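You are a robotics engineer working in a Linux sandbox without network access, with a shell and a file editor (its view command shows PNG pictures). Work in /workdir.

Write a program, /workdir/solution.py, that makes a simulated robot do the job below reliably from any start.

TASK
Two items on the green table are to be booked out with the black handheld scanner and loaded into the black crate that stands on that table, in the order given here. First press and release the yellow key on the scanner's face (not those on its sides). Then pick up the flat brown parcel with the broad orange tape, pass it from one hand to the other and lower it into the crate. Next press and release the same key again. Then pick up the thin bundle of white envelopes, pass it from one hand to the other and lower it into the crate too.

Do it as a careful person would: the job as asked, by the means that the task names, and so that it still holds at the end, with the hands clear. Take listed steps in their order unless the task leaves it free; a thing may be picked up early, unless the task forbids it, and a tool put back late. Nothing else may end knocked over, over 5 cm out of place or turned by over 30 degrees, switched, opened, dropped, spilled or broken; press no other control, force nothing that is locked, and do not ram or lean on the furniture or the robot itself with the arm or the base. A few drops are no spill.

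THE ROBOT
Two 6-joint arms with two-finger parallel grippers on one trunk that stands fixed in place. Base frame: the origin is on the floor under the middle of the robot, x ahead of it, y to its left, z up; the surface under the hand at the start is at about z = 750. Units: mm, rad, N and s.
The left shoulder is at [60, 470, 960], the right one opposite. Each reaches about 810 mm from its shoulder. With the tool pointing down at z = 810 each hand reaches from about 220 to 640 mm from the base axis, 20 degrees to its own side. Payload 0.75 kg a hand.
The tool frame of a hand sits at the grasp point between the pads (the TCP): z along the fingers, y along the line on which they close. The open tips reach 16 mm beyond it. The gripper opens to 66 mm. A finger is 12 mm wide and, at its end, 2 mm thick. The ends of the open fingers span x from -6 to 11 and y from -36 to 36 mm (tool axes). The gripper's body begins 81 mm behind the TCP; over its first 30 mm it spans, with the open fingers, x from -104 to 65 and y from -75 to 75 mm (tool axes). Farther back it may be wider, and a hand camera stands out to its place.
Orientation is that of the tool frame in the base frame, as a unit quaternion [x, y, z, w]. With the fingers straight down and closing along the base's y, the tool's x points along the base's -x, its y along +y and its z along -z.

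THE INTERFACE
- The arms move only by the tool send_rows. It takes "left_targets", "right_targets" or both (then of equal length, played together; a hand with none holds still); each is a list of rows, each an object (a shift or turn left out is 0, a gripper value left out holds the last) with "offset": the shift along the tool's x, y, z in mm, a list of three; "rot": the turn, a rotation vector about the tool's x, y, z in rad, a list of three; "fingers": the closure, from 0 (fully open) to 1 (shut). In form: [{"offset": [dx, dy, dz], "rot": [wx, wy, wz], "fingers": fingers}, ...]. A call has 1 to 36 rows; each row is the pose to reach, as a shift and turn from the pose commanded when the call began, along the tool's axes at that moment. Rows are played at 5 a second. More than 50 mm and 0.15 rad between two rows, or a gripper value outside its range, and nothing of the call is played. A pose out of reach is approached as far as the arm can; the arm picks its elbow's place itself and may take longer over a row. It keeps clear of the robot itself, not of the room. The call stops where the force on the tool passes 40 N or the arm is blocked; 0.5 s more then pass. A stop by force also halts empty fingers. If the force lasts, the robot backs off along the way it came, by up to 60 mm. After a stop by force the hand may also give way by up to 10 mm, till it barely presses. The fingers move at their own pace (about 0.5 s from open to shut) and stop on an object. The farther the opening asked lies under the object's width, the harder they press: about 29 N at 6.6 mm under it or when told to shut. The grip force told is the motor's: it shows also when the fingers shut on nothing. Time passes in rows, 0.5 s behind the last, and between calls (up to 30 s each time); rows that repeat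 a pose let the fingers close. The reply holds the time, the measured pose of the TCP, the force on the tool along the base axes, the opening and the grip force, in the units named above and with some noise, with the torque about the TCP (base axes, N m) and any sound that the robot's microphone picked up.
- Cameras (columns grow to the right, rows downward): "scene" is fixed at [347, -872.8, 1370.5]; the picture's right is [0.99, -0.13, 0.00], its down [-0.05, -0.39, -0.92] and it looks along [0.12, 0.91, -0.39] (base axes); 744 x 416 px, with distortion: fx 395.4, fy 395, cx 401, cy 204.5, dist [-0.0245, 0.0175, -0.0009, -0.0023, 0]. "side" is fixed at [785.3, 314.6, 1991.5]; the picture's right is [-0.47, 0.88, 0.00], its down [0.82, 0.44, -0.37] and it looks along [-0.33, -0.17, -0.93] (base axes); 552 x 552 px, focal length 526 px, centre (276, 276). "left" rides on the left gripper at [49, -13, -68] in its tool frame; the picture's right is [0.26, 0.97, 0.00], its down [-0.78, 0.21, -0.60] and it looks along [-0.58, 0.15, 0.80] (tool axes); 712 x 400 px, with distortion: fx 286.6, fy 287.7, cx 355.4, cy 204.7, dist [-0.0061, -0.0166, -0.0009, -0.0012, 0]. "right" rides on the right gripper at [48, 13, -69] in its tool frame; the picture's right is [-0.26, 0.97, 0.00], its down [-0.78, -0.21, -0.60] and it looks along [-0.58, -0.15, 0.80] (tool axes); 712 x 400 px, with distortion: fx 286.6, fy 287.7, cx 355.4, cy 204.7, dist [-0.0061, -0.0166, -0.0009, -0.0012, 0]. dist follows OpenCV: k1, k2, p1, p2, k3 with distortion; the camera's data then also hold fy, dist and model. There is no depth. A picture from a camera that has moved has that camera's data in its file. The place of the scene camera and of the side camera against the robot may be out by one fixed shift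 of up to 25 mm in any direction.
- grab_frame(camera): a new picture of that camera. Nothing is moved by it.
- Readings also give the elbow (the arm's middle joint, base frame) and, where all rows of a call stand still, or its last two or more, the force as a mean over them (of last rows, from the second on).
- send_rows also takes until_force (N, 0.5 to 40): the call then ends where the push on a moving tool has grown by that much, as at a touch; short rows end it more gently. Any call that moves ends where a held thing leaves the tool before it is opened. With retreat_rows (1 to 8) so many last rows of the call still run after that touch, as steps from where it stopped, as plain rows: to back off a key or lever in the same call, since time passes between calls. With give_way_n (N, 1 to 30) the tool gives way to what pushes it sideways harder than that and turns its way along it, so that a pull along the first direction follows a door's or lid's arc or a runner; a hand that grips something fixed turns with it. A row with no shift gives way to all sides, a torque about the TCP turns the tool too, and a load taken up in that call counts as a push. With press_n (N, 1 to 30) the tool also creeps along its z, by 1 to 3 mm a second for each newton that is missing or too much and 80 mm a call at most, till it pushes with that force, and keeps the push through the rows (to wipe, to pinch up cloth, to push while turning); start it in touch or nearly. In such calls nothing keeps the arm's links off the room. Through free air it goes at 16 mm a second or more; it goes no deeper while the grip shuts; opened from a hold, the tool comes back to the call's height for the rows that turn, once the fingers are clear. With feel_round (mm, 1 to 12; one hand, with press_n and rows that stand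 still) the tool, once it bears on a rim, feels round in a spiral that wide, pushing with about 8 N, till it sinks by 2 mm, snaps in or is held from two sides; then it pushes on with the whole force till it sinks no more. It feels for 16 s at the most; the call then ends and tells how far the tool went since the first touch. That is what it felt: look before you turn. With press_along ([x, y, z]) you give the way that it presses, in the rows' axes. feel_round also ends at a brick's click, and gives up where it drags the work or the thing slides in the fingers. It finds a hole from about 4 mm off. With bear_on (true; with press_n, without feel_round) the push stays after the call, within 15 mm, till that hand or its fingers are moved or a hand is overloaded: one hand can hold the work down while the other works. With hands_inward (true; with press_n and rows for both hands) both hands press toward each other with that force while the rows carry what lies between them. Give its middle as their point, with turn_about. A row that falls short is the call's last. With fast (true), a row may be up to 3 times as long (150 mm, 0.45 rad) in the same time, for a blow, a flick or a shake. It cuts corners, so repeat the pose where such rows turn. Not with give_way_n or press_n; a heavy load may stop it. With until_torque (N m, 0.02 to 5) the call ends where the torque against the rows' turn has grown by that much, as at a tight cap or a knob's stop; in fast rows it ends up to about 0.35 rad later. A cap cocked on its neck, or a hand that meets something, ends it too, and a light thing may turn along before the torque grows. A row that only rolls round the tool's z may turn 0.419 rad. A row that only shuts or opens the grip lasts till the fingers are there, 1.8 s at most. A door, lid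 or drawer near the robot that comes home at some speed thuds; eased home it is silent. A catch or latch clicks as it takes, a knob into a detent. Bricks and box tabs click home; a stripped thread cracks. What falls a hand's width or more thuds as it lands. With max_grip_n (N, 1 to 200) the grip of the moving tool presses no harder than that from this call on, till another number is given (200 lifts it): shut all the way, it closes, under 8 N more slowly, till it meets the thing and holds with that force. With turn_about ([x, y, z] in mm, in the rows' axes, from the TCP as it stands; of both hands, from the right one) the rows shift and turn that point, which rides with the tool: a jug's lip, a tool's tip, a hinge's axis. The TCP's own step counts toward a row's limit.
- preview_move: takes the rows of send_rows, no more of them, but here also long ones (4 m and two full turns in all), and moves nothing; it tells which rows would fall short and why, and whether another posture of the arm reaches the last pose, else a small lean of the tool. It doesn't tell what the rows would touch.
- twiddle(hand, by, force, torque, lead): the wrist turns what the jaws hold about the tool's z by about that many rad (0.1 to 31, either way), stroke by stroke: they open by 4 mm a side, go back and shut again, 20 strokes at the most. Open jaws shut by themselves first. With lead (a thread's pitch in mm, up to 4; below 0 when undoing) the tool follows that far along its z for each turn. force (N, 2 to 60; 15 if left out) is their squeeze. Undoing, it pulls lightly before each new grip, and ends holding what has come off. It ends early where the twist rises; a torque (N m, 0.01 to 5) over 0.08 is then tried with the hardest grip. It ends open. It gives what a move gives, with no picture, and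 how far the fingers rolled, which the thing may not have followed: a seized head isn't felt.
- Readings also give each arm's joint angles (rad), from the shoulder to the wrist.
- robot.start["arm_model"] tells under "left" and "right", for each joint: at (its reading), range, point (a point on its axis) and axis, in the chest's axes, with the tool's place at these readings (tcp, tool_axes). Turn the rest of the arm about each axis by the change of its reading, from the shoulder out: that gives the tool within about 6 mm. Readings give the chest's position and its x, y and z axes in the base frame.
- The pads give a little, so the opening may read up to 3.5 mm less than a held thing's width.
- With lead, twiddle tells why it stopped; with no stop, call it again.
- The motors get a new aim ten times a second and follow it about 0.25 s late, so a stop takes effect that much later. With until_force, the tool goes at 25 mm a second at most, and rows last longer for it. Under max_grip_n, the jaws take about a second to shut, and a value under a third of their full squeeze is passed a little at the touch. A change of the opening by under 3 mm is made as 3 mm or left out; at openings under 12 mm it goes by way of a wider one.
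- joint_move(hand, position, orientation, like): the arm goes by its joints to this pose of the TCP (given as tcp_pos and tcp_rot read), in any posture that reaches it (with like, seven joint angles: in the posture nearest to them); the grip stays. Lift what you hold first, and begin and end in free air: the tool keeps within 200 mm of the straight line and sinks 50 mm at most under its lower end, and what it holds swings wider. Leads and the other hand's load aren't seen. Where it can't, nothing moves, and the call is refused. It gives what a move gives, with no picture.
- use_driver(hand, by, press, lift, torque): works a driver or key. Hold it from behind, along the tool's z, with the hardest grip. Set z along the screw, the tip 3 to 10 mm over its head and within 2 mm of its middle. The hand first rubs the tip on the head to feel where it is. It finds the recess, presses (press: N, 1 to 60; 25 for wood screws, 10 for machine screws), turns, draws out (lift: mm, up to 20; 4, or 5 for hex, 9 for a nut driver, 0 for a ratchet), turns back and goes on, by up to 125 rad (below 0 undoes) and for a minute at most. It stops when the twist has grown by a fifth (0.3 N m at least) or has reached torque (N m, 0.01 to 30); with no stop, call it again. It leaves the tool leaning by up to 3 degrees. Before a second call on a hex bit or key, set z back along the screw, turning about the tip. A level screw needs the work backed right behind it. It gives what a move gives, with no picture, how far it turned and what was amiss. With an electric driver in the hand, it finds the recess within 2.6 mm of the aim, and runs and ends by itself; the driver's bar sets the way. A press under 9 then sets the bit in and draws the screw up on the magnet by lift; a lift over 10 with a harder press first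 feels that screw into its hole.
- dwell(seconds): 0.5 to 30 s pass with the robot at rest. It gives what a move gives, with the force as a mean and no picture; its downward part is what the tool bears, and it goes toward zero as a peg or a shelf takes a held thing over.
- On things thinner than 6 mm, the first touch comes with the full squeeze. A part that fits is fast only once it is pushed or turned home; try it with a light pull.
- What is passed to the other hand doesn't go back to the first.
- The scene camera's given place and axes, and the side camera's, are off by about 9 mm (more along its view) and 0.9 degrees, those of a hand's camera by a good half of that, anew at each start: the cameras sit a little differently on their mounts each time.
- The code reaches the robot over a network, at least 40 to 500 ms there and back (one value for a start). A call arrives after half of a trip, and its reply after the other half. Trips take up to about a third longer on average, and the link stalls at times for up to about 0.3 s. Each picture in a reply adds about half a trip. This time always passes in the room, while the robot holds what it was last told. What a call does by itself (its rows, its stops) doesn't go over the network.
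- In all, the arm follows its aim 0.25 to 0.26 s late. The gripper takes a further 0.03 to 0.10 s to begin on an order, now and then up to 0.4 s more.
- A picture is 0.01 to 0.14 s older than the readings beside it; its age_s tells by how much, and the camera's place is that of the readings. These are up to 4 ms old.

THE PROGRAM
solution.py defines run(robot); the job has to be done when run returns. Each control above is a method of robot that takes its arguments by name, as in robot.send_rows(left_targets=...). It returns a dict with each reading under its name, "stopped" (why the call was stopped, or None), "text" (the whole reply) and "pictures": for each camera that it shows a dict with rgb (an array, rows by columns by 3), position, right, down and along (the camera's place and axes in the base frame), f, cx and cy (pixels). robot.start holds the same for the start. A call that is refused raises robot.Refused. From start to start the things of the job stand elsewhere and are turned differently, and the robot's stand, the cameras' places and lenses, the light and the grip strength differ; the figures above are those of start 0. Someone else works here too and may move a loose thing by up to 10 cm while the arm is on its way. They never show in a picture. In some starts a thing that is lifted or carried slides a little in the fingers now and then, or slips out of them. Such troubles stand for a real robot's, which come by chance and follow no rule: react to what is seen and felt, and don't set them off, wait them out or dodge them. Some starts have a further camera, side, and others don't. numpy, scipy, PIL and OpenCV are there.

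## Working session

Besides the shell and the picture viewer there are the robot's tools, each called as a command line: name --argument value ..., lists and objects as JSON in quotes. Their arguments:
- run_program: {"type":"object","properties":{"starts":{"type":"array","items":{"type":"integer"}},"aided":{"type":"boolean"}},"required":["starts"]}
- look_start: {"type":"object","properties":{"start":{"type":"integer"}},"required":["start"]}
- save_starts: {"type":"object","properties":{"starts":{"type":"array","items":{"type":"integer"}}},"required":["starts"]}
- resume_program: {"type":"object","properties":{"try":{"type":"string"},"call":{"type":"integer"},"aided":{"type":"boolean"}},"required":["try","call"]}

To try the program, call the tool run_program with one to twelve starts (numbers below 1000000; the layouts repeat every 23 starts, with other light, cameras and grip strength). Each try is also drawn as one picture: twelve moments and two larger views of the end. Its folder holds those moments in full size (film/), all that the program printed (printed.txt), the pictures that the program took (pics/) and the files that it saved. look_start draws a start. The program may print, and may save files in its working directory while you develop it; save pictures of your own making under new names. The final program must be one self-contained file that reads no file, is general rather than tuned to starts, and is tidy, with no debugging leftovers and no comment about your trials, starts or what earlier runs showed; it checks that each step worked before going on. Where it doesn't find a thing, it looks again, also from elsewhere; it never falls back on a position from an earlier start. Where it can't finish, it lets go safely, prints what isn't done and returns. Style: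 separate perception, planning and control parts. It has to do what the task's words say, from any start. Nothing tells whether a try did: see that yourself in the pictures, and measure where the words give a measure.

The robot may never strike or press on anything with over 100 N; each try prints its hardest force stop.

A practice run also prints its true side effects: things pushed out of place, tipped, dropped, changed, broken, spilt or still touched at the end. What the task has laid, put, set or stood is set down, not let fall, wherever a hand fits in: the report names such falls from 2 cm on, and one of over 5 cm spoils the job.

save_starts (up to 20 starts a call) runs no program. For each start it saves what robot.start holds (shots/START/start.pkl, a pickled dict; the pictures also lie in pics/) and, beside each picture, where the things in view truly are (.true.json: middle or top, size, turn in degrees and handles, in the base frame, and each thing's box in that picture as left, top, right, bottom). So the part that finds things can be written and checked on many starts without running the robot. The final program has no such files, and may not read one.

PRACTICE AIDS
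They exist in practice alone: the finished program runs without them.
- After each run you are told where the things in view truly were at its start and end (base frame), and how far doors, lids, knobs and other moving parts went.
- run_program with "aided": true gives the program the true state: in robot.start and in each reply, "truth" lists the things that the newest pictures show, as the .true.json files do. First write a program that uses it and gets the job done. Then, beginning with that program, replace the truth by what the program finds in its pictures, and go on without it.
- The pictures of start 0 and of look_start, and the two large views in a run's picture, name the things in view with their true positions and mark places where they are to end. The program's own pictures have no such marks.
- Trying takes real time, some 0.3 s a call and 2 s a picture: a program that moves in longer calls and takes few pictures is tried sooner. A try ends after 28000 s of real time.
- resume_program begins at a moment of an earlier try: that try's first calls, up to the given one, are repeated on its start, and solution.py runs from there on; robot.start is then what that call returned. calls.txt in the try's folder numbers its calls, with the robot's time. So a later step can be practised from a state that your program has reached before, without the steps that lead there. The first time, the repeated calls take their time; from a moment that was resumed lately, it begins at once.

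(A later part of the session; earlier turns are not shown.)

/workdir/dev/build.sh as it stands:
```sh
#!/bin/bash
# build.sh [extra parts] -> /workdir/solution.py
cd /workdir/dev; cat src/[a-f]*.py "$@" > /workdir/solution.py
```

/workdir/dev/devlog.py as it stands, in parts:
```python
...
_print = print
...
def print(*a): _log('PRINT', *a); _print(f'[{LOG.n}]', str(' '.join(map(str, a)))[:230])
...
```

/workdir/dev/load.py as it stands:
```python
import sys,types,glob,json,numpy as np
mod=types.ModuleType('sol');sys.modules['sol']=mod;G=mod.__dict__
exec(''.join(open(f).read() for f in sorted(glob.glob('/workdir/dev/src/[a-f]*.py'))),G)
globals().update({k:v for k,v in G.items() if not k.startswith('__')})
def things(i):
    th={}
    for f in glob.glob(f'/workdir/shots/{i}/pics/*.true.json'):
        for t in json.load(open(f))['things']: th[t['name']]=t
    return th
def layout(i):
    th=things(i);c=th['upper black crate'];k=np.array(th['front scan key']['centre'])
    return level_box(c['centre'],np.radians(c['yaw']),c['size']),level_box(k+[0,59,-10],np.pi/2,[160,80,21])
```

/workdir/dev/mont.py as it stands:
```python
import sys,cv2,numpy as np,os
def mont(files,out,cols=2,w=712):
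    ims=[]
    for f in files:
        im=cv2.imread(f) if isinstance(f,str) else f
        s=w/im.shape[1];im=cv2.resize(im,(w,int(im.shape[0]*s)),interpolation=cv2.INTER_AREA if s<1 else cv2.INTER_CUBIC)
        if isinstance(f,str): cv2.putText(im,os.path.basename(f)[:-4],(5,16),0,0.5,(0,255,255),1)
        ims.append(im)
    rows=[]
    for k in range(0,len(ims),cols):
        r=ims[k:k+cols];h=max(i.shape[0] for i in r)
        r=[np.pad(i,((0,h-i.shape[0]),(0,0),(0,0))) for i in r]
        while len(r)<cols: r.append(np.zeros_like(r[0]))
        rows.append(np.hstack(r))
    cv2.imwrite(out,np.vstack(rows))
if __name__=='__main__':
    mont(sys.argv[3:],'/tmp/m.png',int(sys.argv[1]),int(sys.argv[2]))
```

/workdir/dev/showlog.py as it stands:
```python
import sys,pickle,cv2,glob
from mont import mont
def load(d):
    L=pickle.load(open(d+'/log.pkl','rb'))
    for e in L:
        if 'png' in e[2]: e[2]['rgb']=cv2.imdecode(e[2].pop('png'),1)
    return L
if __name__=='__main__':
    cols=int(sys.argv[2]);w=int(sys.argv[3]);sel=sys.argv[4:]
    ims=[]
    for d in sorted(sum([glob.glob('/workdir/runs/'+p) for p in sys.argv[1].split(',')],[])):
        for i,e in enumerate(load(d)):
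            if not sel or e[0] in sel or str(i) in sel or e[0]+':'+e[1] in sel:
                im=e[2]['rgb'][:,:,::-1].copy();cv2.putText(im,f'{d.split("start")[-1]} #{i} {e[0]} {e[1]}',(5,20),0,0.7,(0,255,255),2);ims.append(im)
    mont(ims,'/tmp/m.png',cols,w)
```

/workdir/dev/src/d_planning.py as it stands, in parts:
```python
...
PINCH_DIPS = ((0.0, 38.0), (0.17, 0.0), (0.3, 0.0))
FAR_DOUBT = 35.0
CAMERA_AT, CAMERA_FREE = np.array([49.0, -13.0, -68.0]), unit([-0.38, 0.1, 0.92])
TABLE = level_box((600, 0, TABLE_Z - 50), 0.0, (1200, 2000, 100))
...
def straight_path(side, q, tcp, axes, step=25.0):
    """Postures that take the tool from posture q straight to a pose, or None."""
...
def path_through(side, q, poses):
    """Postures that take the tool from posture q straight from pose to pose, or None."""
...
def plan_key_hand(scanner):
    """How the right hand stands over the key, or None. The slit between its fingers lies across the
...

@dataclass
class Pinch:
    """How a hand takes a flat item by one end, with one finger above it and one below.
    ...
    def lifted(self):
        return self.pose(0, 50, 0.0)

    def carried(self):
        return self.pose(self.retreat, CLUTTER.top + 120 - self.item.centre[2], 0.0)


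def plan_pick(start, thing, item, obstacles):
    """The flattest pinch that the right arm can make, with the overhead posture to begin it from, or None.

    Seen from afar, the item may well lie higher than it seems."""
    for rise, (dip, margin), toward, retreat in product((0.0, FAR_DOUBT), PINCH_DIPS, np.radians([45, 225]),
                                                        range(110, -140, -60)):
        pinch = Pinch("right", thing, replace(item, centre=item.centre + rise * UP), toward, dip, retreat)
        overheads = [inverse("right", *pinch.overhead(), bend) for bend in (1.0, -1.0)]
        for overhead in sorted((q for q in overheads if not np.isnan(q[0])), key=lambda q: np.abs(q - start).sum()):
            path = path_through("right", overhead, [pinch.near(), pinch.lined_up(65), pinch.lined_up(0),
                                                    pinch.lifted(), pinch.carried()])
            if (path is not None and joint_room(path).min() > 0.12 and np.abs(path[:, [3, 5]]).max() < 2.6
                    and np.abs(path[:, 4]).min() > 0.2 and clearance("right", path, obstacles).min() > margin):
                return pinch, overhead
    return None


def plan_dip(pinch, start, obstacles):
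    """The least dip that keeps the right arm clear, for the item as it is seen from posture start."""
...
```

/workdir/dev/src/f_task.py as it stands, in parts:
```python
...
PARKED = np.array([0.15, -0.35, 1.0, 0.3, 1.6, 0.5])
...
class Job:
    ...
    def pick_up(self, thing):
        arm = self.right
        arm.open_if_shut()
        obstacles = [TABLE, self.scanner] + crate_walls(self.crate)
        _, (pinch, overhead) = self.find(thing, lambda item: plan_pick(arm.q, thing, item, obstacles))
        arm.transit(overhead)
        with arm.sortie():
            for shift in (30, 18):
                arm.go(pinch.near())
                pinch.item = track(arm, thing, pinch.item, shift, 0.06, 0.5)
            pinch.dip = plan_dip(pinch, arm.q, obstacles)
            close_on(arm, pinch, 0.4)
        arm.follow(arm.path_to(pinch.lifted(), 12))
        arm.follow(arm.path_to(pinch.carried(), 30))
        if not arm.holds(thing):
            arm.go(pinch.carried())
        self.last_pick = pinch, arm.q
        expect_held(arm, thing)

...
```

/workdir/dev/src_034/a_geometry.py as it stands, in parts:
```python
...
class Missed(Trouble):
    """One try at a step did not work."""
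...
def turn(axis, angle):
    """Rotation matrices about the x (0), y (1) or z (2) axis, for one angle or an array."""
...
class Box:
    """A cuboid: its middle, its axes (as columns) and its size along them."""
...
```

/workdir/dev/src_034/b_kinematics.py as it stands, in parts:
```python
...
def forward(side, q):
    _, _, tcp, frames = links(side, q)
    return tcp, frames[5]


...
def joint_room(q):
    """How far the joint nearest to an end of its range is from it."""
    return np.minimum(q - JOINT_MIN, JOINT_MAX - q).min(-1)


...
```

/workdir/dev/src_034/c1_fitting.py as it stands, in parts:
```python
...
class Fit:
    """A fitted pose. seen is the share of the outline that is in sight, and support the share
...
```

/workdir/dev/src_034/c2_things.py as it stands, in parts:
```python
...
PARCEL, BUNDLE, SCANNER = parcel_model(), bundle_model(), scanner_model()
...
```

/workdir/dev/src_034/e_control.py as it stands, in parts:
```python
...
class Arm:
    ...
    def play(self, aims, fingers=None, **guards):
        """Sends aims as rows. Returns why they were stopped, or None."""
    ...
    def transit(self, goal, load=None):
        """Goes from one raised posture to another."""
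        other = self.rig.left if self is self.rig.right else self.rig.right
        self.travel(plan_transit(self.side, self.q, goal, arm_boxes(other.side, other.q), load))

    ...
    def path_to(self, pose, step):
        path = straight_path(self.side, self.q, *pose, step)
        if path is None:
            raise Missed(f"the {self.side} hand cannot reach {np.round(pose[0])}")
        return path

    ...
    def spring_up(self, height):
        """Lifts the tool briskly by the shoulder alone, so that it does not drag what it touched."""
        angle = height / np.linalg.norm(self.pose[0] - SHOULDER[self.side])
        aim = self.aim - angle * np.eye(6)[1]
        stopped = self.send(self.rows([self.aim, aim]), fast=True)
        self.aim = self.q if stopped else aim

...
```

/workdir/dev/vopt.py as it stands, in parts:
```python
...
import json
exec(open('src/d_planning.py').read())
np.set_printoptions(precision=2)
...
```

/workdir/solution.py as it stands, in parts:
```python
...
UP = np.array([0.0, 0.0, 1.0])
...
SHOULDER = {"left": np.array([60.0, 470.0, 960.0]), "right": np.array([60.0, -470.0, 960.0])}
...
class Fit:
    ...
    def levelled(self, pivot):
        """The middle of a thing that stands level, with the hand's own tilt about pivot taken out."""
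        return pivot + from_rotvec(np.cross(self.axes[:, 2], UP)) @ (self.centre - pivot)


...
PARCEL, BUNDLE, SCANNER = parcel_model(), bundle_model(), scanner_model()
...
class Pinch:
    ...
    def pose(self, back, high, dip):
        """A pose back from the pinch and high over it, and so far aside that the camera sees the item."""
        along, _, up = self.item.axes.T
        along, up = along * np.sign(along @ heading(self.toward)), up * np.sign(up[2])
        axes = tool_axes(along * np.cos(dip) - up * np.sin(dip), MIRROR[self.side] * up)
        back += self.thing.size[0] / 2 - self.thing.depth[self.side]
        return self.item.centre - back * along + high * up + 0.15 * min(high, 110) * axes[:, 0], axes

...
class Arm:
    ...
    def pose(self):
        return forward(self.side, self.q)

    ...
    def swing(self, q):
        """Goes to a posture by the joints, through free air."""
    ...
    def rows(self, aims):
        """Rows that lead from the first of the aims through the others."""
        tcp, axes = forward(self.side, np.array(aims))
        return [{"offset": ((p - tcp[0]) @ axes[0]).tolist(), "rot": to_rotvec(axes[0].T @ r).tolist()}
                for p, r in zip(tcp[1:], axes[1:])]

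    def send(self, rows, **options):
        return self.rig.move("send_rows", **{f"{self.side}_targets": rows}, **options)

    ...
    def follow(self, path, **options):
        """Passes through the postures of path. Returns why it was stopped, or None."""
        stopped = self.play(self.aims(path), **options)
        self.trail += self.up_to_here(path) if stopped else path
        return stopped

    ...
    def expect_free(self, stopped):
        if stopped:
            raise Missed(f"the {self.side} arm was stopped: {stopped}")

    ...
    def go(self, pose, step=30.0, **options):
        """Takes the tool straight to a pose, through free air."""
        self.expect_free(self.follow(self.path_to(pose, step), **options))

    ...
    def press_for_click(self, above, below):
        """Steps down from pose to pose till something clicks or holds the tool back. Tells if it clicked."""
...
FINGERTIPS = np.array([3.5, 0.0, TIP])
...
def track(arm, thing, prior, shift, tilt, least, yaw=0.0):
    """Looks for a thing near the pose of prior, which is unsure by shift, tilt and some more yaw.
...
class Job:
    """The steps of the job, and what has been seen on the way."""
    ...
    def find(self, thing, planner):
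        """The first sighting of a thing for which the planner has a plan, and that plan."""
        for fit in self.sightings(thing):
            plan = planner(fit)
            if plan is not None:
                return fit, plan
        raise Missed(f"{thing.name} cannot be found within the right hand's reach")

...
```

run_program --starts '[0,8,13]'

```text
start 0: the program ran to its end; ended at 296 s after 141 calls; force stops 0; side effects: none; picture: runs/037_start0/film.png
truly, at the start (base frame, mm): front scan key middle [460.0, -139.0, 770.0], slid to -0.0 (shut 0.0, open 1.0); orange-taped parcel middle [380.0, -350.0, 890.0], turned -90.0 degrees; upper black crate middle [646.0, 295.0, 901.0], turned -31.0 degrees; bundle of envelopes middle [666.0, -120.0, 848.0], turned 0.0 degrees; small upright parcel middle [380.0, -350.0, 812.0], turned -90.0 degrees; big parcel middle [658.0, -388.0, 988.0], turned -66.0 degrees
truly, at the end (base frame, mm): front scan key middle [460.0, -139.0, 770.0], slid to -0.0 (shut 0.0, open 1.0); orange-taped parcel middle [671.0, 271.0, 772.0], turned -10.0 degrees; upper black crate middle [661.0, 287.0, 901.0], turned -30.0 degrees; bundle of envelopes middle [747.0, 225.0, 794.0], turned 161.0 degrees; big parcel middle [658.0, -388.0, 988.0], turned -66.0 degrees
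truly, parts that move: front scan key slides from 0 (shut) to 1 (open) mm: -0 at the start, -0 to 1.2 on the way, -0 at the end; left scan key slides from 0 (shut) to 1 (open) mm: -0 at the start, -0 to -0 on the way, -0 at the end; right scan key slides from 0 (shut) to 1 (open) mm: -0 at the start, -0 to -0 on the way, -0 at the end; scanner power key slides from 0 (shut) to 1 (open) mm: -0 at the start, -0 to -0 on the way, -0 at the end
[12] Trying again, as the right camera does not show the scanner where expected.
[39] Trying again, as the right hand cannot reach [ 365. -527. 1181.].
[55] Trying again, as the crate has been moved.
[109] Trying again, as test miss.
[128] Trying again, as test drop.

start 8: the program ran to its end; ended at 299 s after 141 calls; force stops 0; side effects: none; picture: runs/037_start8/film.png
truly, at the start (base frame, mm): front scan key middle [410.0, -139.0, 770.0], slid to -0.0 (shut 0.0, open 1.0); orange-taped parcel middle [330.0, -350.0, 890.0], turned -90.0 degrees; upper black crate middle [578.0, 312.0, 901.0], turned -90.0 degrees; bundle of envelopes middle [616.0, -120.0, 848.0], turned 0.0 degrees; big parcel middle [608.0, -388.0, 988.0], turned -66.0 degrees; small upright parcel middle [330.0, -350.0, 812.0], turned -90.0 degrees; square parcel middle [596.0, -374.0, 839.0], turned -60.0 degrees
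truly, at the end (base frame, mm): front scan key middle [410.0, -139.0, 770.0], slid to -0.0 (shut 0.0, open 1.0); orange-taped parcel middle [610.0, 323.0, 772.0], turned -74.0 degrees; upper black crate middle [578.0, 312.0, 901.0], turned -90.0 degrees; bundle of envelopes middle [601.0, 201.0, 792.0], turned 97.0 degrees; big parcel middle [608.0, -388.0, 988.0], turned -66.0 degrees
truly, parts that move: front scan key slides from 0 (shut) to 1 (open) mm: -0 at the start, -0 to 1.2 on the way, -0 at the end; left scan key slides from 0 (shut) to 1 (open) mm: -0 at the start, -0 to -0 on the way, -0 at the end; right scan key slides from 0 (shut) to 1 (open) mm: -0 at the start, -0 to -0 on the way, -0 at the end; scanner power key slides from 0 (shut) to 1 (open) mm: -0 at the start, -0 to -0 on the way, -0 at the end
[12] Trying again, as the right camera does not show the scanner where expected.
[39] Trying again, as the right hand cannot reach [ 319. -463. 1183.].
[55] Trying again, as the crate has been moved.
[109] Trying again, as test miss.
[128] Trying again, as test drop.

start 13: the program ran to its end; ended at 319 s after 150 calls; force stops 0; side effects: none; picture: runs/037_start13/film.png
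truly, at the start (base frame, mm): front scan key middle [460.0, -139.0, 770.0], slid to -0.0 (shut 0.0, open 1.0); orange-taped parcel middle [380.0, -350.0, 890.0], turned -90.0 degrees; upper black crate middle [677.0, 257.0, 901.0], turned -168.0 degrees; bundle of envelopes middle [666.0, -120.0, 848.0], turned 0.0 degrees; small upright parcel middle [380.0, -350.0, 812.0], turned -90.0 degrees; big parcel middle [658.0, -388.0, 988.0], turned -66.0 degrees
truly, at the end (base frame, mm): front scan key middle [460.0, -139.0, 770.0], slid to -0.0 (shut 0.0, open 1.0); orange-taped parcel middle [696.0, 261.0, 772.0], turned -8.0 degrees; upper black crate middle [677.0, 258.0, 901.0], turned -168.0 degrees; bundle of envelopes middle [733.0, 355.0, 785.0], turned -164.0 degrees; big parcel middle [658.0, -388.0, 988.0], turned -66.0 degrees
truly, parts that move: front scan key slides from 0 (shut) to 1 (open) mm: -0 at the start, -0 to 1.2 on the way, -0 at the end; left scan key slides from 0 (shut) to 1 (open) mm: -0 at the start, -0 to -0 on the way, -0 at the end; right scan key slides from 0 (shut) to 1 (open) mm: -0 at the start, -0 to -0 on the way, -0 at the end; scanner power key slides from 0 (shut) to 1 (open) mm: -0 at the start, -0 to -0 on the way, -0 at the end
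[12] Trying again, as the right camera does not show the scanner where expected.
[35] Trying again, as the right camera does not show the parcel where expected.
[63] Trying again, as the crate has been moved.
[116] Trying again, as test miss.
[135] Trying again, as test drop.
```

```bash
cd /workdir/runs; grep -E "BELIEF|CRATE|upper|PLAN down" 037_start*/log.txt | cut -c1-170; sed -n '/FAULT crate/,/put_in_crate.p/p' 037_start0/log.txt | cut -c1-150 | tail -22
```

```text
037_start0/log.txt:      FIT search_crate upper  sup 0.81 seen 0.77 [661.1 319.7 902.4] yaw -31 up [-1. -3.]
037_start0/log.txt:      CRATE [651.8 292.9 901. ] -31.3
037_start0/log.txt:      FIT search_crate upper  sup 0.94 seen 0.81 [657.9 261.3 858. ] yaw -31 up [-1.5  4.9]
037_start0/log.txt:      BELIEF crate [606.8 362.9 901. ] -19.818955401358266
037_start0/log.txt:      PLAN down rest [622.8 328.8 771.5] -10 touch [636.3 326.4 909.1] finish [554.4 340.6 865.3] q [ 2.6  4.8 13.7 -0.8  6.9 17.1]
037_start0/log.txt:      FIT fit_near upper  sup 0.01 seen 0.78 [612.9 331.  857.2] yaw -20 up [-2.4  4.5] d [-0.  -0.3 -0.9]
037_start0/log.txt:      FIT search_crate upper  sup 0.91 seen 0.81 [656.3 262.7 860.8] yaw -31 up [-1.7  5. ]
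037_start0/log.txt:      BELIEF crate [650.2 294.3 901. ] -31.275238402434987
037_start0/log.txt:      PLAN down rest [643.4 284.5 771.5] -11 touch [656.8 281.9 909.1] finish [582.7 296.6 875.5] q [ 3.3  6.  11.7 -1.1  7.7 17.6]
037_start0/log.txt:      FIT fit_near upper  sup 0.81 seen 0.80 [655.9 263.4 859.6] yaw -31 up [-1.6  5. ] d [-0.4  0.7 -1.2]
037_start0/log.txt:      BELIEF crate [650.2 294.3 901. ] -31.275238402434987
037_start0/log.txt:      PLAN down rest [664.4 252.6 763. ] -21 touch [669.4 250.6 918.9] finish [595.4 279.5 876.7] q [ 3.4  6.8  9.9  0.2  8.6 15.3]
037_start0/log.txt:      FIT fit_near upper  sup 0.95 seen 0.81 [656.7 263.5 859.3] yaw -31 up [-1.7  5. ] d [ 0.4  0.8 -1.5]
037_start0/log.txt:      BELIEF crate [650.2 294.3 901. ] -31.275238402434987
037_start0/log.txt:      PLAN down rest [664.4 252.6 763. ] -21 touch [669.4 250.6 918.9] finish [595.4 279.5 876.7] q [ 3.4  6.8  9.9  0.2  8.6 15.3]
037_start0/log.txt:      FIT fit_near upper  sup 0.91 seen 0.81 [655.5 263.6 859.2] yaw -31 up [-1.7  5.1] d [-0.8  0.9 -1.6]
037_start13/log.txt:      FIT search_crate upper  sup 0.87 seen 0.78 [644.9 292.4 871.4] yaw 14 up [ 2.8 -1.6]
037_start13/log.txt:      CRATE [671.  277.4 901. ] 14.2
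037_start13/log.txt:      FIT search_crate upper  sup 0.76 seen 0.79 [660.  268.  905.2] yaw 10 up [ 0.7 -0.9]
037_start13/log.txt:      BELIEF crate [626.  347.4 901. ] 25.692901882629386
037_start13/log.txt:      PLAN down rest [674.3 378.4 771.5] 26 touch [686.7 384.4 909.1] finish [605.9 345.5 854.9] q [ 2.5  7.2  9.5 -4.5 10.3 24.2]
037_start13/log.txt:      FIT fit_near upper  sup 0.03 seen 0.81 [615.6 338.2 906.7] yaw 21 up [ 0.7 -0.7] d [0.6 0.2 1.5]
037_start13/log.txt:      FIT search_crate upper  sup 0.76 seen 0.80 [662.7 267.  905. ] yaw 11 up [ 1.  -0.9]
037_start13/log.txt:      BELIEF crate [673.7 276.4 901. ] 15.137356431471458
037_start13/log.txt:      PLAN down rest [674.4 270.2 771.5] -5 touch [688.1 269.1 909.1] finish [612.8 275.5 875.5] q [ 3.6  7.6  8.8 -1.9  9.2 19.1]
037_start13/log.txt:      FIT fit_near upper  sup 0.75 seen 0.80 [662.7 266.9 905.2] yaw 11 up [ 1.1 -1. ] d [ 0.1 -0.1  0.2]
037_start13/log.txt:      BELIEF crate [673.7 276.4 901. ] 15.137356431471458
037_start13/log.txt:      PLAN down rest [690.2 337.8 763. ] 15 touch [695.5 339.2 918.9] finish [618.7 318.5 876.7] q [ 3.   7.6  8.5 -3.6 10.3 -9. ]
037_start13/log.txt:      FIT fit_near upper  sup 0.76 seen 0.80 [662.3 267.6 905.5] yaw 11 up [ 1.1 -1. ] d [-0.4  0.6  0.5]
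037_start13/log.txt:      BELIEF crate [673.7 276.4 901. ] 15.137356431471458
037_start13/log.txt:      PLAN down rest [690.2 337.8 763. ] 15 touch [695.5 339.2 918.9] finish [618.7 318.5 876.7] q [ 3.   7.6  8.5 -3.6 10.3 -9. ]
037_start13/log.txt:      FIT fit_near upper  sup 0.76 seen 0.78 [662.5 267.5 905.7] yaw 11 up [ 1.1 -1. ] d [-0.2  0.5  0.7]
037_start8/log.txt:      FIT search_crate upper  sup 0.76 seen 0.86 [562.6 275.4 895.9] yaw 88 up [3.2 0.1]
037_start8/log.txt:      CRATE [591.3 276.6 901. ] 88.3
037_start8/log.txt:      FIT search_crate upper  sup 0.82 seen 0.81 [589.1 301.6 890.3] yaw 88 up [0.6 1.1]
037_start8/log.txt:      BELIEF crate [546.3 346.6 901. ] 99.75460179433816
037_start8/log.txt:      PLAN down rest [557.1 337.2 771.5] -80 touch [559.4 323.7 909.1] finish [543.2 417.8 844.4] q [ 0.7  4.8 13.6  6.4 12.1  0.4]
037_start8/log.txt:      FIT fit_near upper  sup 0.04 seen 0.83 [544.6 371.6 890.7] yaw 100 up [0.3 1.3] d [0.5 0.  0.4]
037_start8/log.txt:      FIT search_crate upper  sup 0.75 seen 0.81 [587.2 302.  891.2] yaw 88 up [0.5 1.2]
037_start8/log.txt:      BELIEF crate [589.5 276.9 901. ] 88.37320052050276
037_start8/log.txt:      PLAN down rest [596.9 323.6 771.5] -72 touch [601.3 310.5 909.1] finish [577.4 382.3 875.5] q [ 1.   5.8 12.   6.1 11.6  2.3]
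037_start8/log.txt:      FIT fit_near upper  sup 0.75 seen 0.81 [587.2 301.8 890.6] yaw 88 up [0.5 1.2] d [-0.1 -0.2 -0.6]
037_start8/log.txt:      BELIEF crate [589.5 276.9 901. ] 88.37320052050276
037_start8/log.txt:      PLAN down rest [595.6 289.1 763. ] -82 touch [596.4 283.7 918.9] finish [584.8 362.3 876.7] q [ 1.4  6.4 10.5  6.1 13.1  1.6]
037_start8/log.txt:      FIT fit_near upper  sup 0.75 seen 0.81 [587.4 301.7 891. ] yaw 88 up [0.5 1.2] d [ 0.1 -0.3 -0.2]
037_start8/log.txt:      BELIEF crate [589.5 276.9 901. ] 88.37320052050276
037_start8/log.txt:      PLAN down rest [595.6 289.1 763. ] -82 touch [596.4 283.7 918.9] finish [584.8 362.3 876.7] q [ 1.4  6.4 10.5  6.1 13.1  1.6]
037_start8/log.txt:      FIT fit_near upper  sup 0.78 seen 0.81 [587.4 301.7 890.5] yaw 88 up [0.5 1.2] d [ 0.1 -0.2 -0.7]
  [55] pic 19 recheck_crate.p right
      FIT fit_near upper  sup 0.01 seen 0.78 [612.9 331.  857.2] yaw -20 up [-2.4  4.5] d [-0.  -0.3 -0.9]
      FIT search_crate upper  sup 0.91 seen 0.81 [656.3 262.7 860.8] yaw -31 up [-1.7  5. ]
PRINT Trying again, as the crate has been moved.
      BELIEF crate [650.2 294.3 901. ] -31.275238402434987
      PLAN down rest [643.4 284.5 771.5] -11 touch [656.8 281.9 909.1] finish [582.7 296.6 875.5] q [ 3.3  6.  11.7 -1.1  7.7 17.6]
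[56] 134.0 set_down.p send_ l p=[617.8, 283.2, 1131.7] F=[-18.7, 6.8, -5.0] w=30.0 
[57] 134.9 recheck_crate.p send_ r p=[460.2, -213.9, 1263.2] F=[11.5, 9.2, 11.4] w=65.8 
  [58] pic 20 recheck_crate.p right
      FIT fit_near upper  sup 0.81 seen 0.80 [655.9 263.4 859.6] yaw -31 up [-1.6  5. ] d [-0.4  0.7 -1.2]
[59] 138.1 set_down.p send_ l p=[654.7, 280.6, 947.6] F=[3.3, -1.3, 4.1] w=30.0 
[60] 139.2 guide_down.p send_ l p=[654.7, 281.1, 927.3] F=[4.5, -1.5, 4.2] w=30.0 
[61] 142.3 guide_down.p send_ l p=[658.1, 276.7, 901.0] F=[-6.6, 1.5, 0.0] w=29.7 {'stopped': "stopped in row 11 (left hand): the force on the tool ch
[62] 143.7 guide_down.p send_ l p=[657.2, 277.4, 900.7] F=[-1.8, 0.6, -1.2] w=65.8 
[63] 146.2 guide_down.p send_ l p=[588.0, 296.7, 889.5] F=[19.0, -6.8, -3.1] w=65.8 
[64] 148.1 guide_down.p send_ l p=[581.0, 297.9, 954.0] F=[-1.1, 1.6, -8.6] w=65.8 
[65] 149.4 set_down.p joint l p=[597.7, 293.3, 996.2] F=[0.3, -0.8, -6.7] w=65.8 
[66] 151.5 set_down.p send_ l p=[618.8, 285.3, 1136.7] F=[0.2, -1.4, -6.0] w=65.8 
[67] 153.9 seen_in_crate.p send_ l p=[513.1, 317.4, 1226.7] F=[2.0, -0.9, -5.7] w=65.8 
  [68] pic 21 seen_in_crate.p left
      FIT search orange sup 0.93 seen 0.99 [666.  298.  772.6] yaw -12 up [-0.3 -1. ]
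[69] 161.5 put_in_crate.p send_ l p=[329.7, 370.1, 1381.6] F=[4.3, -2.5, 3.8] w=65.8 
```

```bash
cd /workdir/runs; sed -n '/FAULT drop/,$p' 037_start0/log.txt | cut -c1-150; cd ../dev; python tc2.py 037_start0:seen_in_crate.e/l 037_start8:seen_in_crate.e/l
```

```text
      FAULT drop
[126] 263.9 guide_down.e send_ l p=[667.5, 249.9, 954.0] F=[-21.7, 7.1, -3.2] w=66.1 
[127] 265.6 guide_down.e send_ l p=[668.2, 249.4, 954.3] F=[-6.6, 2.9, 1.1] w=13.4 
[128] 268.7 set_down.e send_ l p=[586.7, 269.5, 1231.6] F=[9.4, -3.8, 1.5] w=13.2 
PRINT Trying again, as test drop.
      BELIEF crate [650.2 294.3 901. ] -31.275238402434987
      PLAN down rest [664.4 252.6 763. ] -21 touch [669.4 250.6 918.9] finish [595.4 279.5 876.7] q [ 3.4  6.8  9.9  0.2  8.6 15.3]
[129] 271.1 set_down.e send_ l p=[617.0, 269.4, 1211.0] F=[-17.2, 6.4, -10.4] w=13.2 
[130] 272.0 recheck_crate.e send_ r p=[461.3, -214.5, 1260.2] F=[12.0, 10.5, 13.8] w=65.5 
  [131] pic 36 recheck_crate.e right
      FIT fit_near upper  sup 0.91 seen 0.81 [655.5 263.6 859.2] yaw -31 up [-1.7  5.1] d [-0.8  0.9 -1.6]
[132] 275.5 set_down.e send_ l p=[673.5, 248.7, 969.0] F=[1.0, 1.3, 4.2] w=13.2 
[133] 277.1 guide_down.e send_ l p=[670.0, 249.2, 945.0] F=[4.8, -1.3, 8.4] w=13.2 
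[134] 280.4 guide_down.e send_ l p=[669.3, 249.7, 896.5] F=[0.7, 0.3, 9.8] w=14.3 
[135] 281.9 guide_down.e send_ l p=[667.2, 249.4, 888.3] F=[-2.7, 1.4, 3.2] w=65.8 
[136] 284.5 guide_down.e send_ l p=[592.9, 279.9, 875.9] F=[9.8, -4.1, -5.4] w=65.8 
[137] 286.6 guide_down.e send_ l p=[591.0, 281.7, 942.2] F=[-1.1, -1.1, -9.4] w=65.8 
[138] 289.1 set_down.e send_ l p=[616.9, 271.6, 1218.1] F=[0.6, -0.2, -7.3] w=65.8 
[139] 291.2 seen_in_crate.e send_ l p=[522.8, 370.0, 1176.4] F=[13.2, -0.6, 4.9] w=65.8 
  [140] pic 37 seen_in_crate.e left
      FIT search bundle sup 0.95 seen 0.99 [744.6 235.4 787.4] yaw 159 up [-0.5 -2.3]
[141] 295.8 put_in_crate.e send_ l p=[332.0, 368.1, 1378.2] F=[0.0, 1.3, -11.4] w=65.8 
```

View /tmp/m.png

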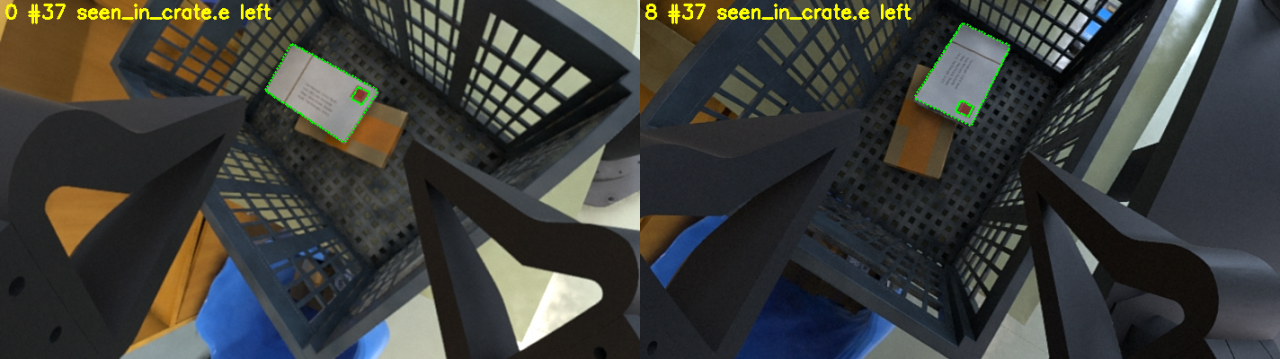

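```bash
cd /workdir/dev; python - <<'E'
import glob,numpy as np
from showlog import load as L
from load import *
for d in sorted(glob.glob('/workdir/runs/03[3-6]_*')):
    out=[]
    for e in L(d):
        if e[0] in('close_on.p','close_on.e') and e[1]=='right' and e[6]:
            key,c,ax,*_=e[6][0];thing=PARCEL if e[0][-1]=='p' else BUNDLE
            q=np.delete(e[3]['right_joint angles'],2);row=[]
            for r in range(110,-140,-60):
                p=Pinch('right',thing,Box(c,ax,thing.size),np.radians(45),0,r)
                path=path_through('right',q,[p.lifted(),p.carried()])
                row.append(-1 if path is None else round(float(joint_room(path).min()),2))
            if row[0]<0.12 and (thing is BUNDLE or max(row)<0.25): out.append((e[0][-1],row))
    if out: print(d[-4:],out)
E
```

```text
2013 [('p', [-1, -1, -1, 0.13, 0.23])]
2997 [('p', [-1, -1, -1, 0.13, 0.24])]
```

```bash
cd /workdir/dev; python - <<'E'
p='src/d_planning.py';s=open(p).read()
s=s.replace("FAR_DOUBT = 35.0\n","RETREATS = (110.0, 50.0, -10.0, -70.0, -130.0)\nFAR_DOUBT = 35.0\n")
s=s.replace("""    for rise, (dip, margin), toward, retreat in product((0.0, FAR_DOUBT), PINCH_DIPS, np.radians([45, 225]),
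                                                        range(110, -140, -60)):""","""    for rise, (dip, margin), toward, retreat in product((0, FAR_DOUBT), PINCH_DIPS, np.radians([45, 225]), RETREATS):""")
old=s[s.index('@dataclass\nclass SetDown'):]
new='''def plan_retreat(pinch, start):
    """How far back the right arm, from posture start, can draw the item while it carries it up."""
    for retreat in RETREATS:
        path = path_through("right", start, [pinch.lifted(), replace(pinch, retreat=retreat).carried()])
        if path is not None and joint_room(path).min() > 0.1:
            return retreat
    raise Missed(f"the right hand cannot carry {pinch.thing.name} off")


'''
s=s.replace(old,new+old);open(p,'w').write(s)
p='src/f_task.py';s=open(p).read()
s=s.replace("""            pinch.dip = plan_dip(pinch, arm.q, obstacles)
""","""            pinch.dip, pinch.retreat = plan_dip(pinch, arm.q, obstacles), plan_retreat(pinch, arm.q)
""")
open(p,'w').write(s)
E
sed -n '/def pick_up/,/def pass_to_left/p' src/f_task.py
```

```text
    def pick_up(self, thing):
        arm = self.right
        arm.open_if_shut()
        obstacles = [TABLE, self.scanner] + crate_walls(self.crate)
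        _, (pinch, overhead) = self.find(thing, lambda item: plan_pick(arm.q, thing, item, obstacles))
        arm.transit(overhead)
        with arm.sortie():
            for shift in (30, 18):
                arm.go(pinch.near())
                pinch.item = track(arm, thing, pinch.item, shift, 0.06, 0.5)
            pinch.dip, pinch.retreat = plan_dip(pinch, arm.q, obstacles), plan_retreat(pinch, arm.q)
            close_on(arm, pinch, 0.4)
        arm.follow(arm.path_to(pinch.lifted(), 12))
        arm.follow(arm.path_to(pinch.carried(), 30))
        if not arm.holds(thing):
            arm.go(pinch.carried())
        self.last_pick = pinch, arm.q
        expect_held(arm, thing)

    def hand_over(self, thing):
        giver, taker = self.right, self.left
        reach = thing.size[0] / 2 - thing.depth["right"]
        offer = inverse("right", HANDOVER - [0, reach, 0], flat_hand(np.pi / 2, 0.0))
        giver.transit(offer, load_balls(thing.size, thing.depth["right"]))
        expect_held(giver, thing)
        tcp, axes = giver.pose
        item = Box(tcp + reach * axes[:, 2], axes[:, [2, 0, 1]], thing.size)
        pinch = Pinch("left", thing, item, -np.pi / 2)
        taker.transit(inverse("left", *pinch.pose(100, 110, 0.35)))
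        with taker.sortie():
            pinch.item = track(taker, thing, pinch.item, 25, 0.09, 0.53, yaw=0.11)
            taker.go(pinch.pose(80, 55, 0.15))
            pinch.item = track(taker, thing, pinch.item, 6, 0.03, 0.45)
            close_on(taker, pinch, 0.2)
        giver.set_fingers(0)
        tcp, axes = giver.pose
        giver.follow(giver.path_to((tcp - 60 * axes[:, 2], axes), 15))
        giver.follow(giver.path_to((tcp - 120 * axes[:, 2] + 70 * UP, flat_hand(np.pi / 2, 0.25)), 30))

    def pass_to_left(self, thing):
```

```bash
cd /workdir/dev; cat > t_key2.py <<'E'

def lift(arm, style):
    def shoulder(heights, **k):
        r = np.linalg.norm(arm.pose[0] - SHOULDER[arm.side])
        aims = [arm.aim] + [arm.aim - h / r * np.eye(6)[1] for h in heights]
        arm.send(arm.rows(aims), **k); arm.aim = aims[-1]
    if style == 'a': shoulder([130], fast=True)
    if style == 'b': shoulder([45, 90])
    if style == 'c': shoulder([15, 30, 60])
    if style == 'd': shoulder([6, 12, 18, 24, 50])
def _do(self):
    arm = self.right
    scanner, axes = self.find(SCANNER, plan_key_hand)
    rnd = np.random.default_rng(1); off = np.zeros(3)
    def over_key(high):
        key = scanner.levelled(arm.pose[0] + arm.pose[1] @ FINGERTIPS)
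        return key + off - axes @ FINGERTIPS + high * UP, axes
    for high, step, shift, tilt in ((150, 30, 14, 0.05), (70, 30, 7, 0.04), (32, 10, 3, 0.03)):
        arm.go(over_key(high), step=step)
        scanner = track(arm, SCANNER, scanner, shift, tilt, 0.8)
    res = {}
    for rep in range(STYLE_REPS):
        for style in STYLES:
            off = rnd.uniform(-1, 1, 3)
            if arm.adrift: arm.swing(arm.q)
            arm.expect_free(arm.follow(path_through('right', arm.q, [over_key(60), over_key(32)])[1:].tolist() and list(path_through('right', arm.q, [over_key(60), over_key(32)])[1:])))
            arm.go(over_key(11), step=7, fingers=1)
            c0 = self.rig.clicks
            arm.press_for_click(over_key(4), over_key(-25))
            c1 = self.rig.clicks
            lift(arm, style)
            res.setdefault(style, []).append(f"{c1 - c0}{self.rig.clicks - c1}")
    _print(' | '.join(k + ' ' + (','.join(x for x in res[k] if x != '10') or '-') for k in res))
Job.steps = lambda self: [('keys', _do, self)]
STYLES, STYLE_REPS = 'abcd', 20
E
./build.sh devlog.py t_key2.py; python - <<'E'
import sys,os,types
sys.path.insert(0,'/workdir/dev')
import ast;ast.parse(open('/workdir/solution.py').read());print('ok')
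E
```

```text
ok
```

run_program --starts '[2995,2022,2023,2020]'

```text
start 2995: the program ran to its end; ended at 522 s after 495 calls; force stops 0; side effects: none; picture: runs/038_start2995/film.png
truly, at the start (base frame, mm): front scan key middle [410.0, -189.0, 770.0], slid to -0.0 (shut 0.0, open 1.0); orange-taped parcel middle [330.0, -400.0, 890.0], turned -90.0 degrees; upper black crate middle [631.0, 147.0, 901.0], turned 0.0 degrees; bundle of envelopes middle [616.0, -170.0, 848.0], turned 0.0 degrees; big parcel middle [608.0, -438.0, 988.0], turned -66.0 degrees; small upright parcel middle [330.0, -400.0, 812.0], turned -90.0 degrees; square parcel middle [596.0, -424.0, 839.0], turned -60.0 degrees
truly, at the end (base frame, mm): front scan key middle [411.0, -189.0, 770.0], slid to -0.0 (shut 0.0, open 1.0); orange-taped parcel middle [330.0, -400.0, 890.0], turned -90.0 degrees; upper black crate middle [631.0, 147.0, 901.0], turned 0.0 degrees; bundle of envelopes middle [616.0, -170.0, 848.0], turned 0.0 degrees; handheld scanner middle [410.0, -130.0, 760.0], turned 0.0 degrees; left scan key middle [373.0, -118.0, 760.0], slid to -0.0 (shut 0.0, open 1.0); held parcel middle [620.0, -200.0, 795.0], turned -90.0 degrees; small upright parcel middle [330.0, -400.0, 812.0], turned -90.0 degrees; square parcel middle [596.0, -424.0, 839.0], turned -60.0 degrees; big parcel middle [608.0, -438.0, 988.0], turned -66.0 degrees; tall parcel middle [792.0, -143.0, 878.0], turned -50.0 degrees; grey parcel middle [764.0, -365.0, 859.0], turned -60.0 degrees; low parcel middle [773.0, -372.0, 780.0], turned -60.0 degrees; black mailer bag middle [836.0, -137.0, 766.0]
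truly, parts that move: front scan key slides from 0 (shut) to 1 (open) mm: -0 at the start, -0 to 1.2 on the way, -0 at the end; left scan key slides from 0 (shut) to 1 (open) mm: -0 at the start, -0 to -0 on the way, -0 at the end
a 11,11,11,20,40 | b 13,11,11,11 | c 11,11,30,20,11,11,21 | d 11,11,13,21,11,11,11

start 2022: the program ran to its end; ended at 567 s after 486 calls; force stops 0; side effects: none; picture: runs/038_start2022/film.png
truly, at the start (base frame, mm): front scan key middle [460.0, -139.0, 770.0], slid to -0.0 (shut 0.0, open 1.0); orange-taped parcel middle [380.0, -350.0, 890.0], turned -90.0 degrees; upper black crate middle [606.0, 356.0, 901.0], turned 173.0 degrees; bundle of envelopes middle [666.0, -120.0, 848.0], turned 0.0 degrees; small upright parcel middle [380.0, -350.0, 812.0], turned -90.0 degrees; big parcel middle [658.0, -388.0, 988.0], turned -66.0 degrees
truly, at the end (base frame, mm): front scan key middle [460.0, -139.0, 770.0], slid to -0.0 (shut 0.0, open 1.0); orange-taped parcel middle [380.0, -350.0, 890.0], turned -90.0 degrees; upper black crate middle [606.0, 356.0, 901.0], turned 173.0 degrees; bundle of envelopes middle [666.0, -120.0, 848.0], turned 0.0 degrees; handheld scanner middle [460.0, -80.0, 760.0], turned 0.0 degrees; left scan key middle [423.0, -68.0, 760.0], slid to -0.0 (shut 0.0, open 1.0); held parcel middle [670.0, -150.0, 795.0], turned -90.0 degrees; small upright parcel middle [380.0, -350.0, 812.0], turned -90.0 degrees; square parcel middle [646.0, -374.0, 839.0], turned -60.0 degrees; big parcel middle [658.0, -388.0, 988.0], turned -66.0 degrees; tall parcel middle [842.0, -93.0, 878.0], turned -50.0 degrees; grey parcel middle [814.0, -315.0, 859.0], turned -60.0 degrees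; low parcel middle [823.0, -322.0, 780.0], turned -60.0 degrees; black mailer bag middle [886.0, -87.0, 766.0]
truly, parts that move: front scan key slides from 0 (shut) to 1 (open) mm: -0 at the start, -0 to 1.2 on the way, -0 at the end; left scan key slides from 0 (shut) to 1 (open) mm: -0 at the start, -0 to -0 on the way, -0 at the end
a 20,20,20 | b 20,20,20,20,20,20 | c 11,20,20,20,11,20,11,20 | d 20,11,11,20,20,21

start 2023: the program ran to its end; ended at 662 s after 499 calls; force stops 0; side effects: none; picture: runs/038_start2023/film.png
truly, at the start (base frame, mm): front scan key middle [460.0, -139.0, 770.0], slid to -0.0 (shut 0.0, open 1.0); orange-taped parcel middle [380.0, -350.0, 890.0], turned -90.0 degrees; upper black crate middle [622.0, 318.0, 901.0], turned 111.0 degrees; bundle of envelopes middle [666.0, -120.0, 848.0], turned 0.0 degrees; small upright parcel middle [380.0, -350.0, 812.0], turned -90.0 degrees; big parcel middle [658.0, -388.0, 988.0], turned -66.0 degrees
truly, at the end (base frame, mm): front scan key middle [461.0, -139.0, 770.0], slid to -0.0 (shut 0.0, open 1.0); orange-taped parcel middle [380.0, -350.0, 890.0], turned -90.0 degrees; upper black crate middle [622.0, 318.0, 901.0], turned 111.0 degrees; bundle of envelopes middle [666.0, -120.0, 848.0], turned 0.0 degrees; handheld scanner middle [460.0, -80.0, 760.0], turned 0.0 degrees; left scan key middle [423.0, -68.0, 760.0], slid to -0.0 (shut 0.0, open 1.0); held parcel middle [670.0, -150.0, 795.0], turned -90.0 degrees; small upright parcel middle [380.0, -350.0, 812.0], turned -90.0 degrees; square parcel middle [646.0, -374.0, 839.0], turned -60.0 degrees; big parcel middle [658.0, -388.0, 988.0], turned -66.0 degrees; tall parcel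 middle [842.0, -93.0, 878.0], turned -50.0 degrees; grey parcel middle [814.0, -315.0, 859.0], turned -60.0 degrees; black mailer bag middle [886.0, -87.0, 766.0]
truly, parts that move: front scan key slides from 0 (shut) to 1 (open) mm: -0 at the start, -0 to 1.2 on the way, -0 at the end; left scan key slides from 0 (shut) to 1 (open) mm: -0 at the start, -0 to -0 on the way, -0 at the end
a 30,11 | b 30,11,20 | c 11,11,20 | d 12,11

start 2020: the program ran to its end; ended at 535 s after 465 calls; force stops 0; side effects: none; picture: runs/038_start2020/film.png
truly, at the start (base frame, mm): front scan key middle [460.0, -189.0, 770.0], slid to -0.0 (shut 0.0, open 1.0); orange-taped parcel middle [380.0, -400.0, 890.0], turned -90.0 degrees; upper black crate middle [608.0, 316.0, 901.0], turned -169.0 degrees; bundle of envelopes middle [666.0, -170.0, 848.0], turned 0.0 degrees; small upright parcel middle [380.0, -400.0, 812.0], turned -90.0 degrees; big parcel middle [658.0, -438.0, 988.0], turned -66.0 degrees
truly, at the end (base frame, mm): front scan key middle [460.0, -189.0, 770.0], slid to -0.0 (shut 0.0, open 1.0); orange-taped parcel middle [380.0, -400.0, 890.0], turned -90.0 degrees; upper black crate middle [608.0, 316.0, 901.0], turned -169.0 degrees; bundle of envelopes middle [666.0, -170.0, 848.0], turned 0.0 degrees; handheld scanner middle [460.0, -130.0, 760.0], turned 0.0 degrees; left scan key middle [423.0, -118.0, 760.0], slid to -0.0 (shut 0.0, open 1.0); held parcel middle [670.0, -200.0, 795.0], turned -90.0 degrees; small upright parcel middle [380.0, -400.0, 812.0], turned -90.0 degrees; square parcel middle [646.0, -424.0, 839.0], turned -60.0 degrees; big parcel middle [658.0, -438.0, 988.0], turned -66.0 degrees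; tall parcel middle [842.0, -143.0, 878.0], turned -50.0 degrees; grey parcel middle [814.0, -365.0, 859.0], turned -60.0 degrees; low parcel middle [823.0, -372.0, 780.0], turned -60.0 degrees; black mailer bag middle [886.0, -137.0, 766.0]
truly, parts that move: front scan key slides from 0 (shut) to 1 (open) mm: -0 at the start, -0 to 1.2 on the way, -0 at the end; left scan key slides from 0 (shut) to 1 (open) mm: -0 at the start, -0 to -0 on the way, -0 at the end
a 20 | b 11,11,20 | c 21,22,11,11,11,20,11,11 | d 11,11,11,31,12,13
```

```bash
cd /workdir/dev; cat > t_key2.py <<'E'

def press(self, above, below, step):
    clicks, path = self.rig.clicks, self.path_to(above, 3.5)
    path += straight_path(self.side, path[-1], *below, step) or []
    for q, aim in zip(path, self.aims(path)):
        stopped = self.play([aim])
        if stopped or self.rig.clicks > clicks or self.pose[0][2] - forward(self.side, q)[0][2] > 10:
            break
def _do(self):
    arm = self.right
    scanner, axes = self.find(SCANNER, plan_key_hand)
    axes0 = axes; tip = FINGERTIPS
    rnd = np.random.default_rng(1); off = np.zeros(3)
    def over_key(high):
        key = scanner.levelled(arm.pose[0] + arm.pose[1] @ FINGERTIPS)
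        return key + off - axes @ tip + high * UP, axes
    for high, step, shift, tilt in ((150, 30, 14, 0.05), (70, 30, 7, 0.04), (32, 10, 3, 0.03)):
        arm.go(over_key(high), step=step)
        scanner = track(arm, SCANNER, scanner, shift, tilt, 0.8)
    res = {}; low = -np.sign(axes0[2, 1])
    for rep in range(STYLE_REPS):
        for style in STYLES:
            off = rnd.uniform(-1, 1, 3); axes, tip, fingers, step = axes0, FINGERTIPS, 1, 2.5
            if style in 'op': tip, fingers = FINGERTIPS + [0, low * 34, 0], 0
            if style == 'p': axes = axes0 @ turn(0, low * 0.15) @ turn(1, 0.2)
            if style == 's': step = 4.5
            if style == 't': axes = axes0 @ turn(1, -0.25)
            if arm.adrift: arm.swing(arm.q)
            arm.expect_free(arm.follow(list(path_through('right', arm.q, [over_key(60), over_key(32)])[1:]), fingers=fingers))
            arm.go(over_key(11), step=7)
            c0 = self.rig.clicks
            press(arm, over_key(4), over_key(-25), step)
            c1 = self.rig.clicks
            arm.spring_up(130)
            res.setdefault(style, []).append(f"{c1 - c0}{self.rig.clicks - c1}")
    _print(' | '.join(k + ' ' + (','.join(x for x in res[k] if x != '10') or '-') for k in res))
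    arm.go(over_key(300)); arm.transit(PARKED)
Job.steps = lambda self: [('keys', _do, self)]
STYLES, STYLE_REPS = 'opst', 20
E
./build.sh devlog.py t_key2.py; python - <<'E'
import sys; sys.path.insert(0,'/workdir/dev')
from load import *
sc=Fit(np.array([460.,-139,770]),turn(2,np.pi/2),1,1);a=plan_key_hand(sc);low=-np.sign(a[2,1]);print(a.round(2),low)
print((a@turn(0,low*0.15)@turn(1,0.2)).round(2))
E
```

```text
[[-0.   -0.98  0.2 ]
 [-1.    0.   -0.  ]
 [ 0.   -0.2  -0.98]] 1.0
[[-0.07 -0.94  0.34]
 [-0.98  0.   -0.2 ]
 [ 0.19 -0.34 -0.92]]
```

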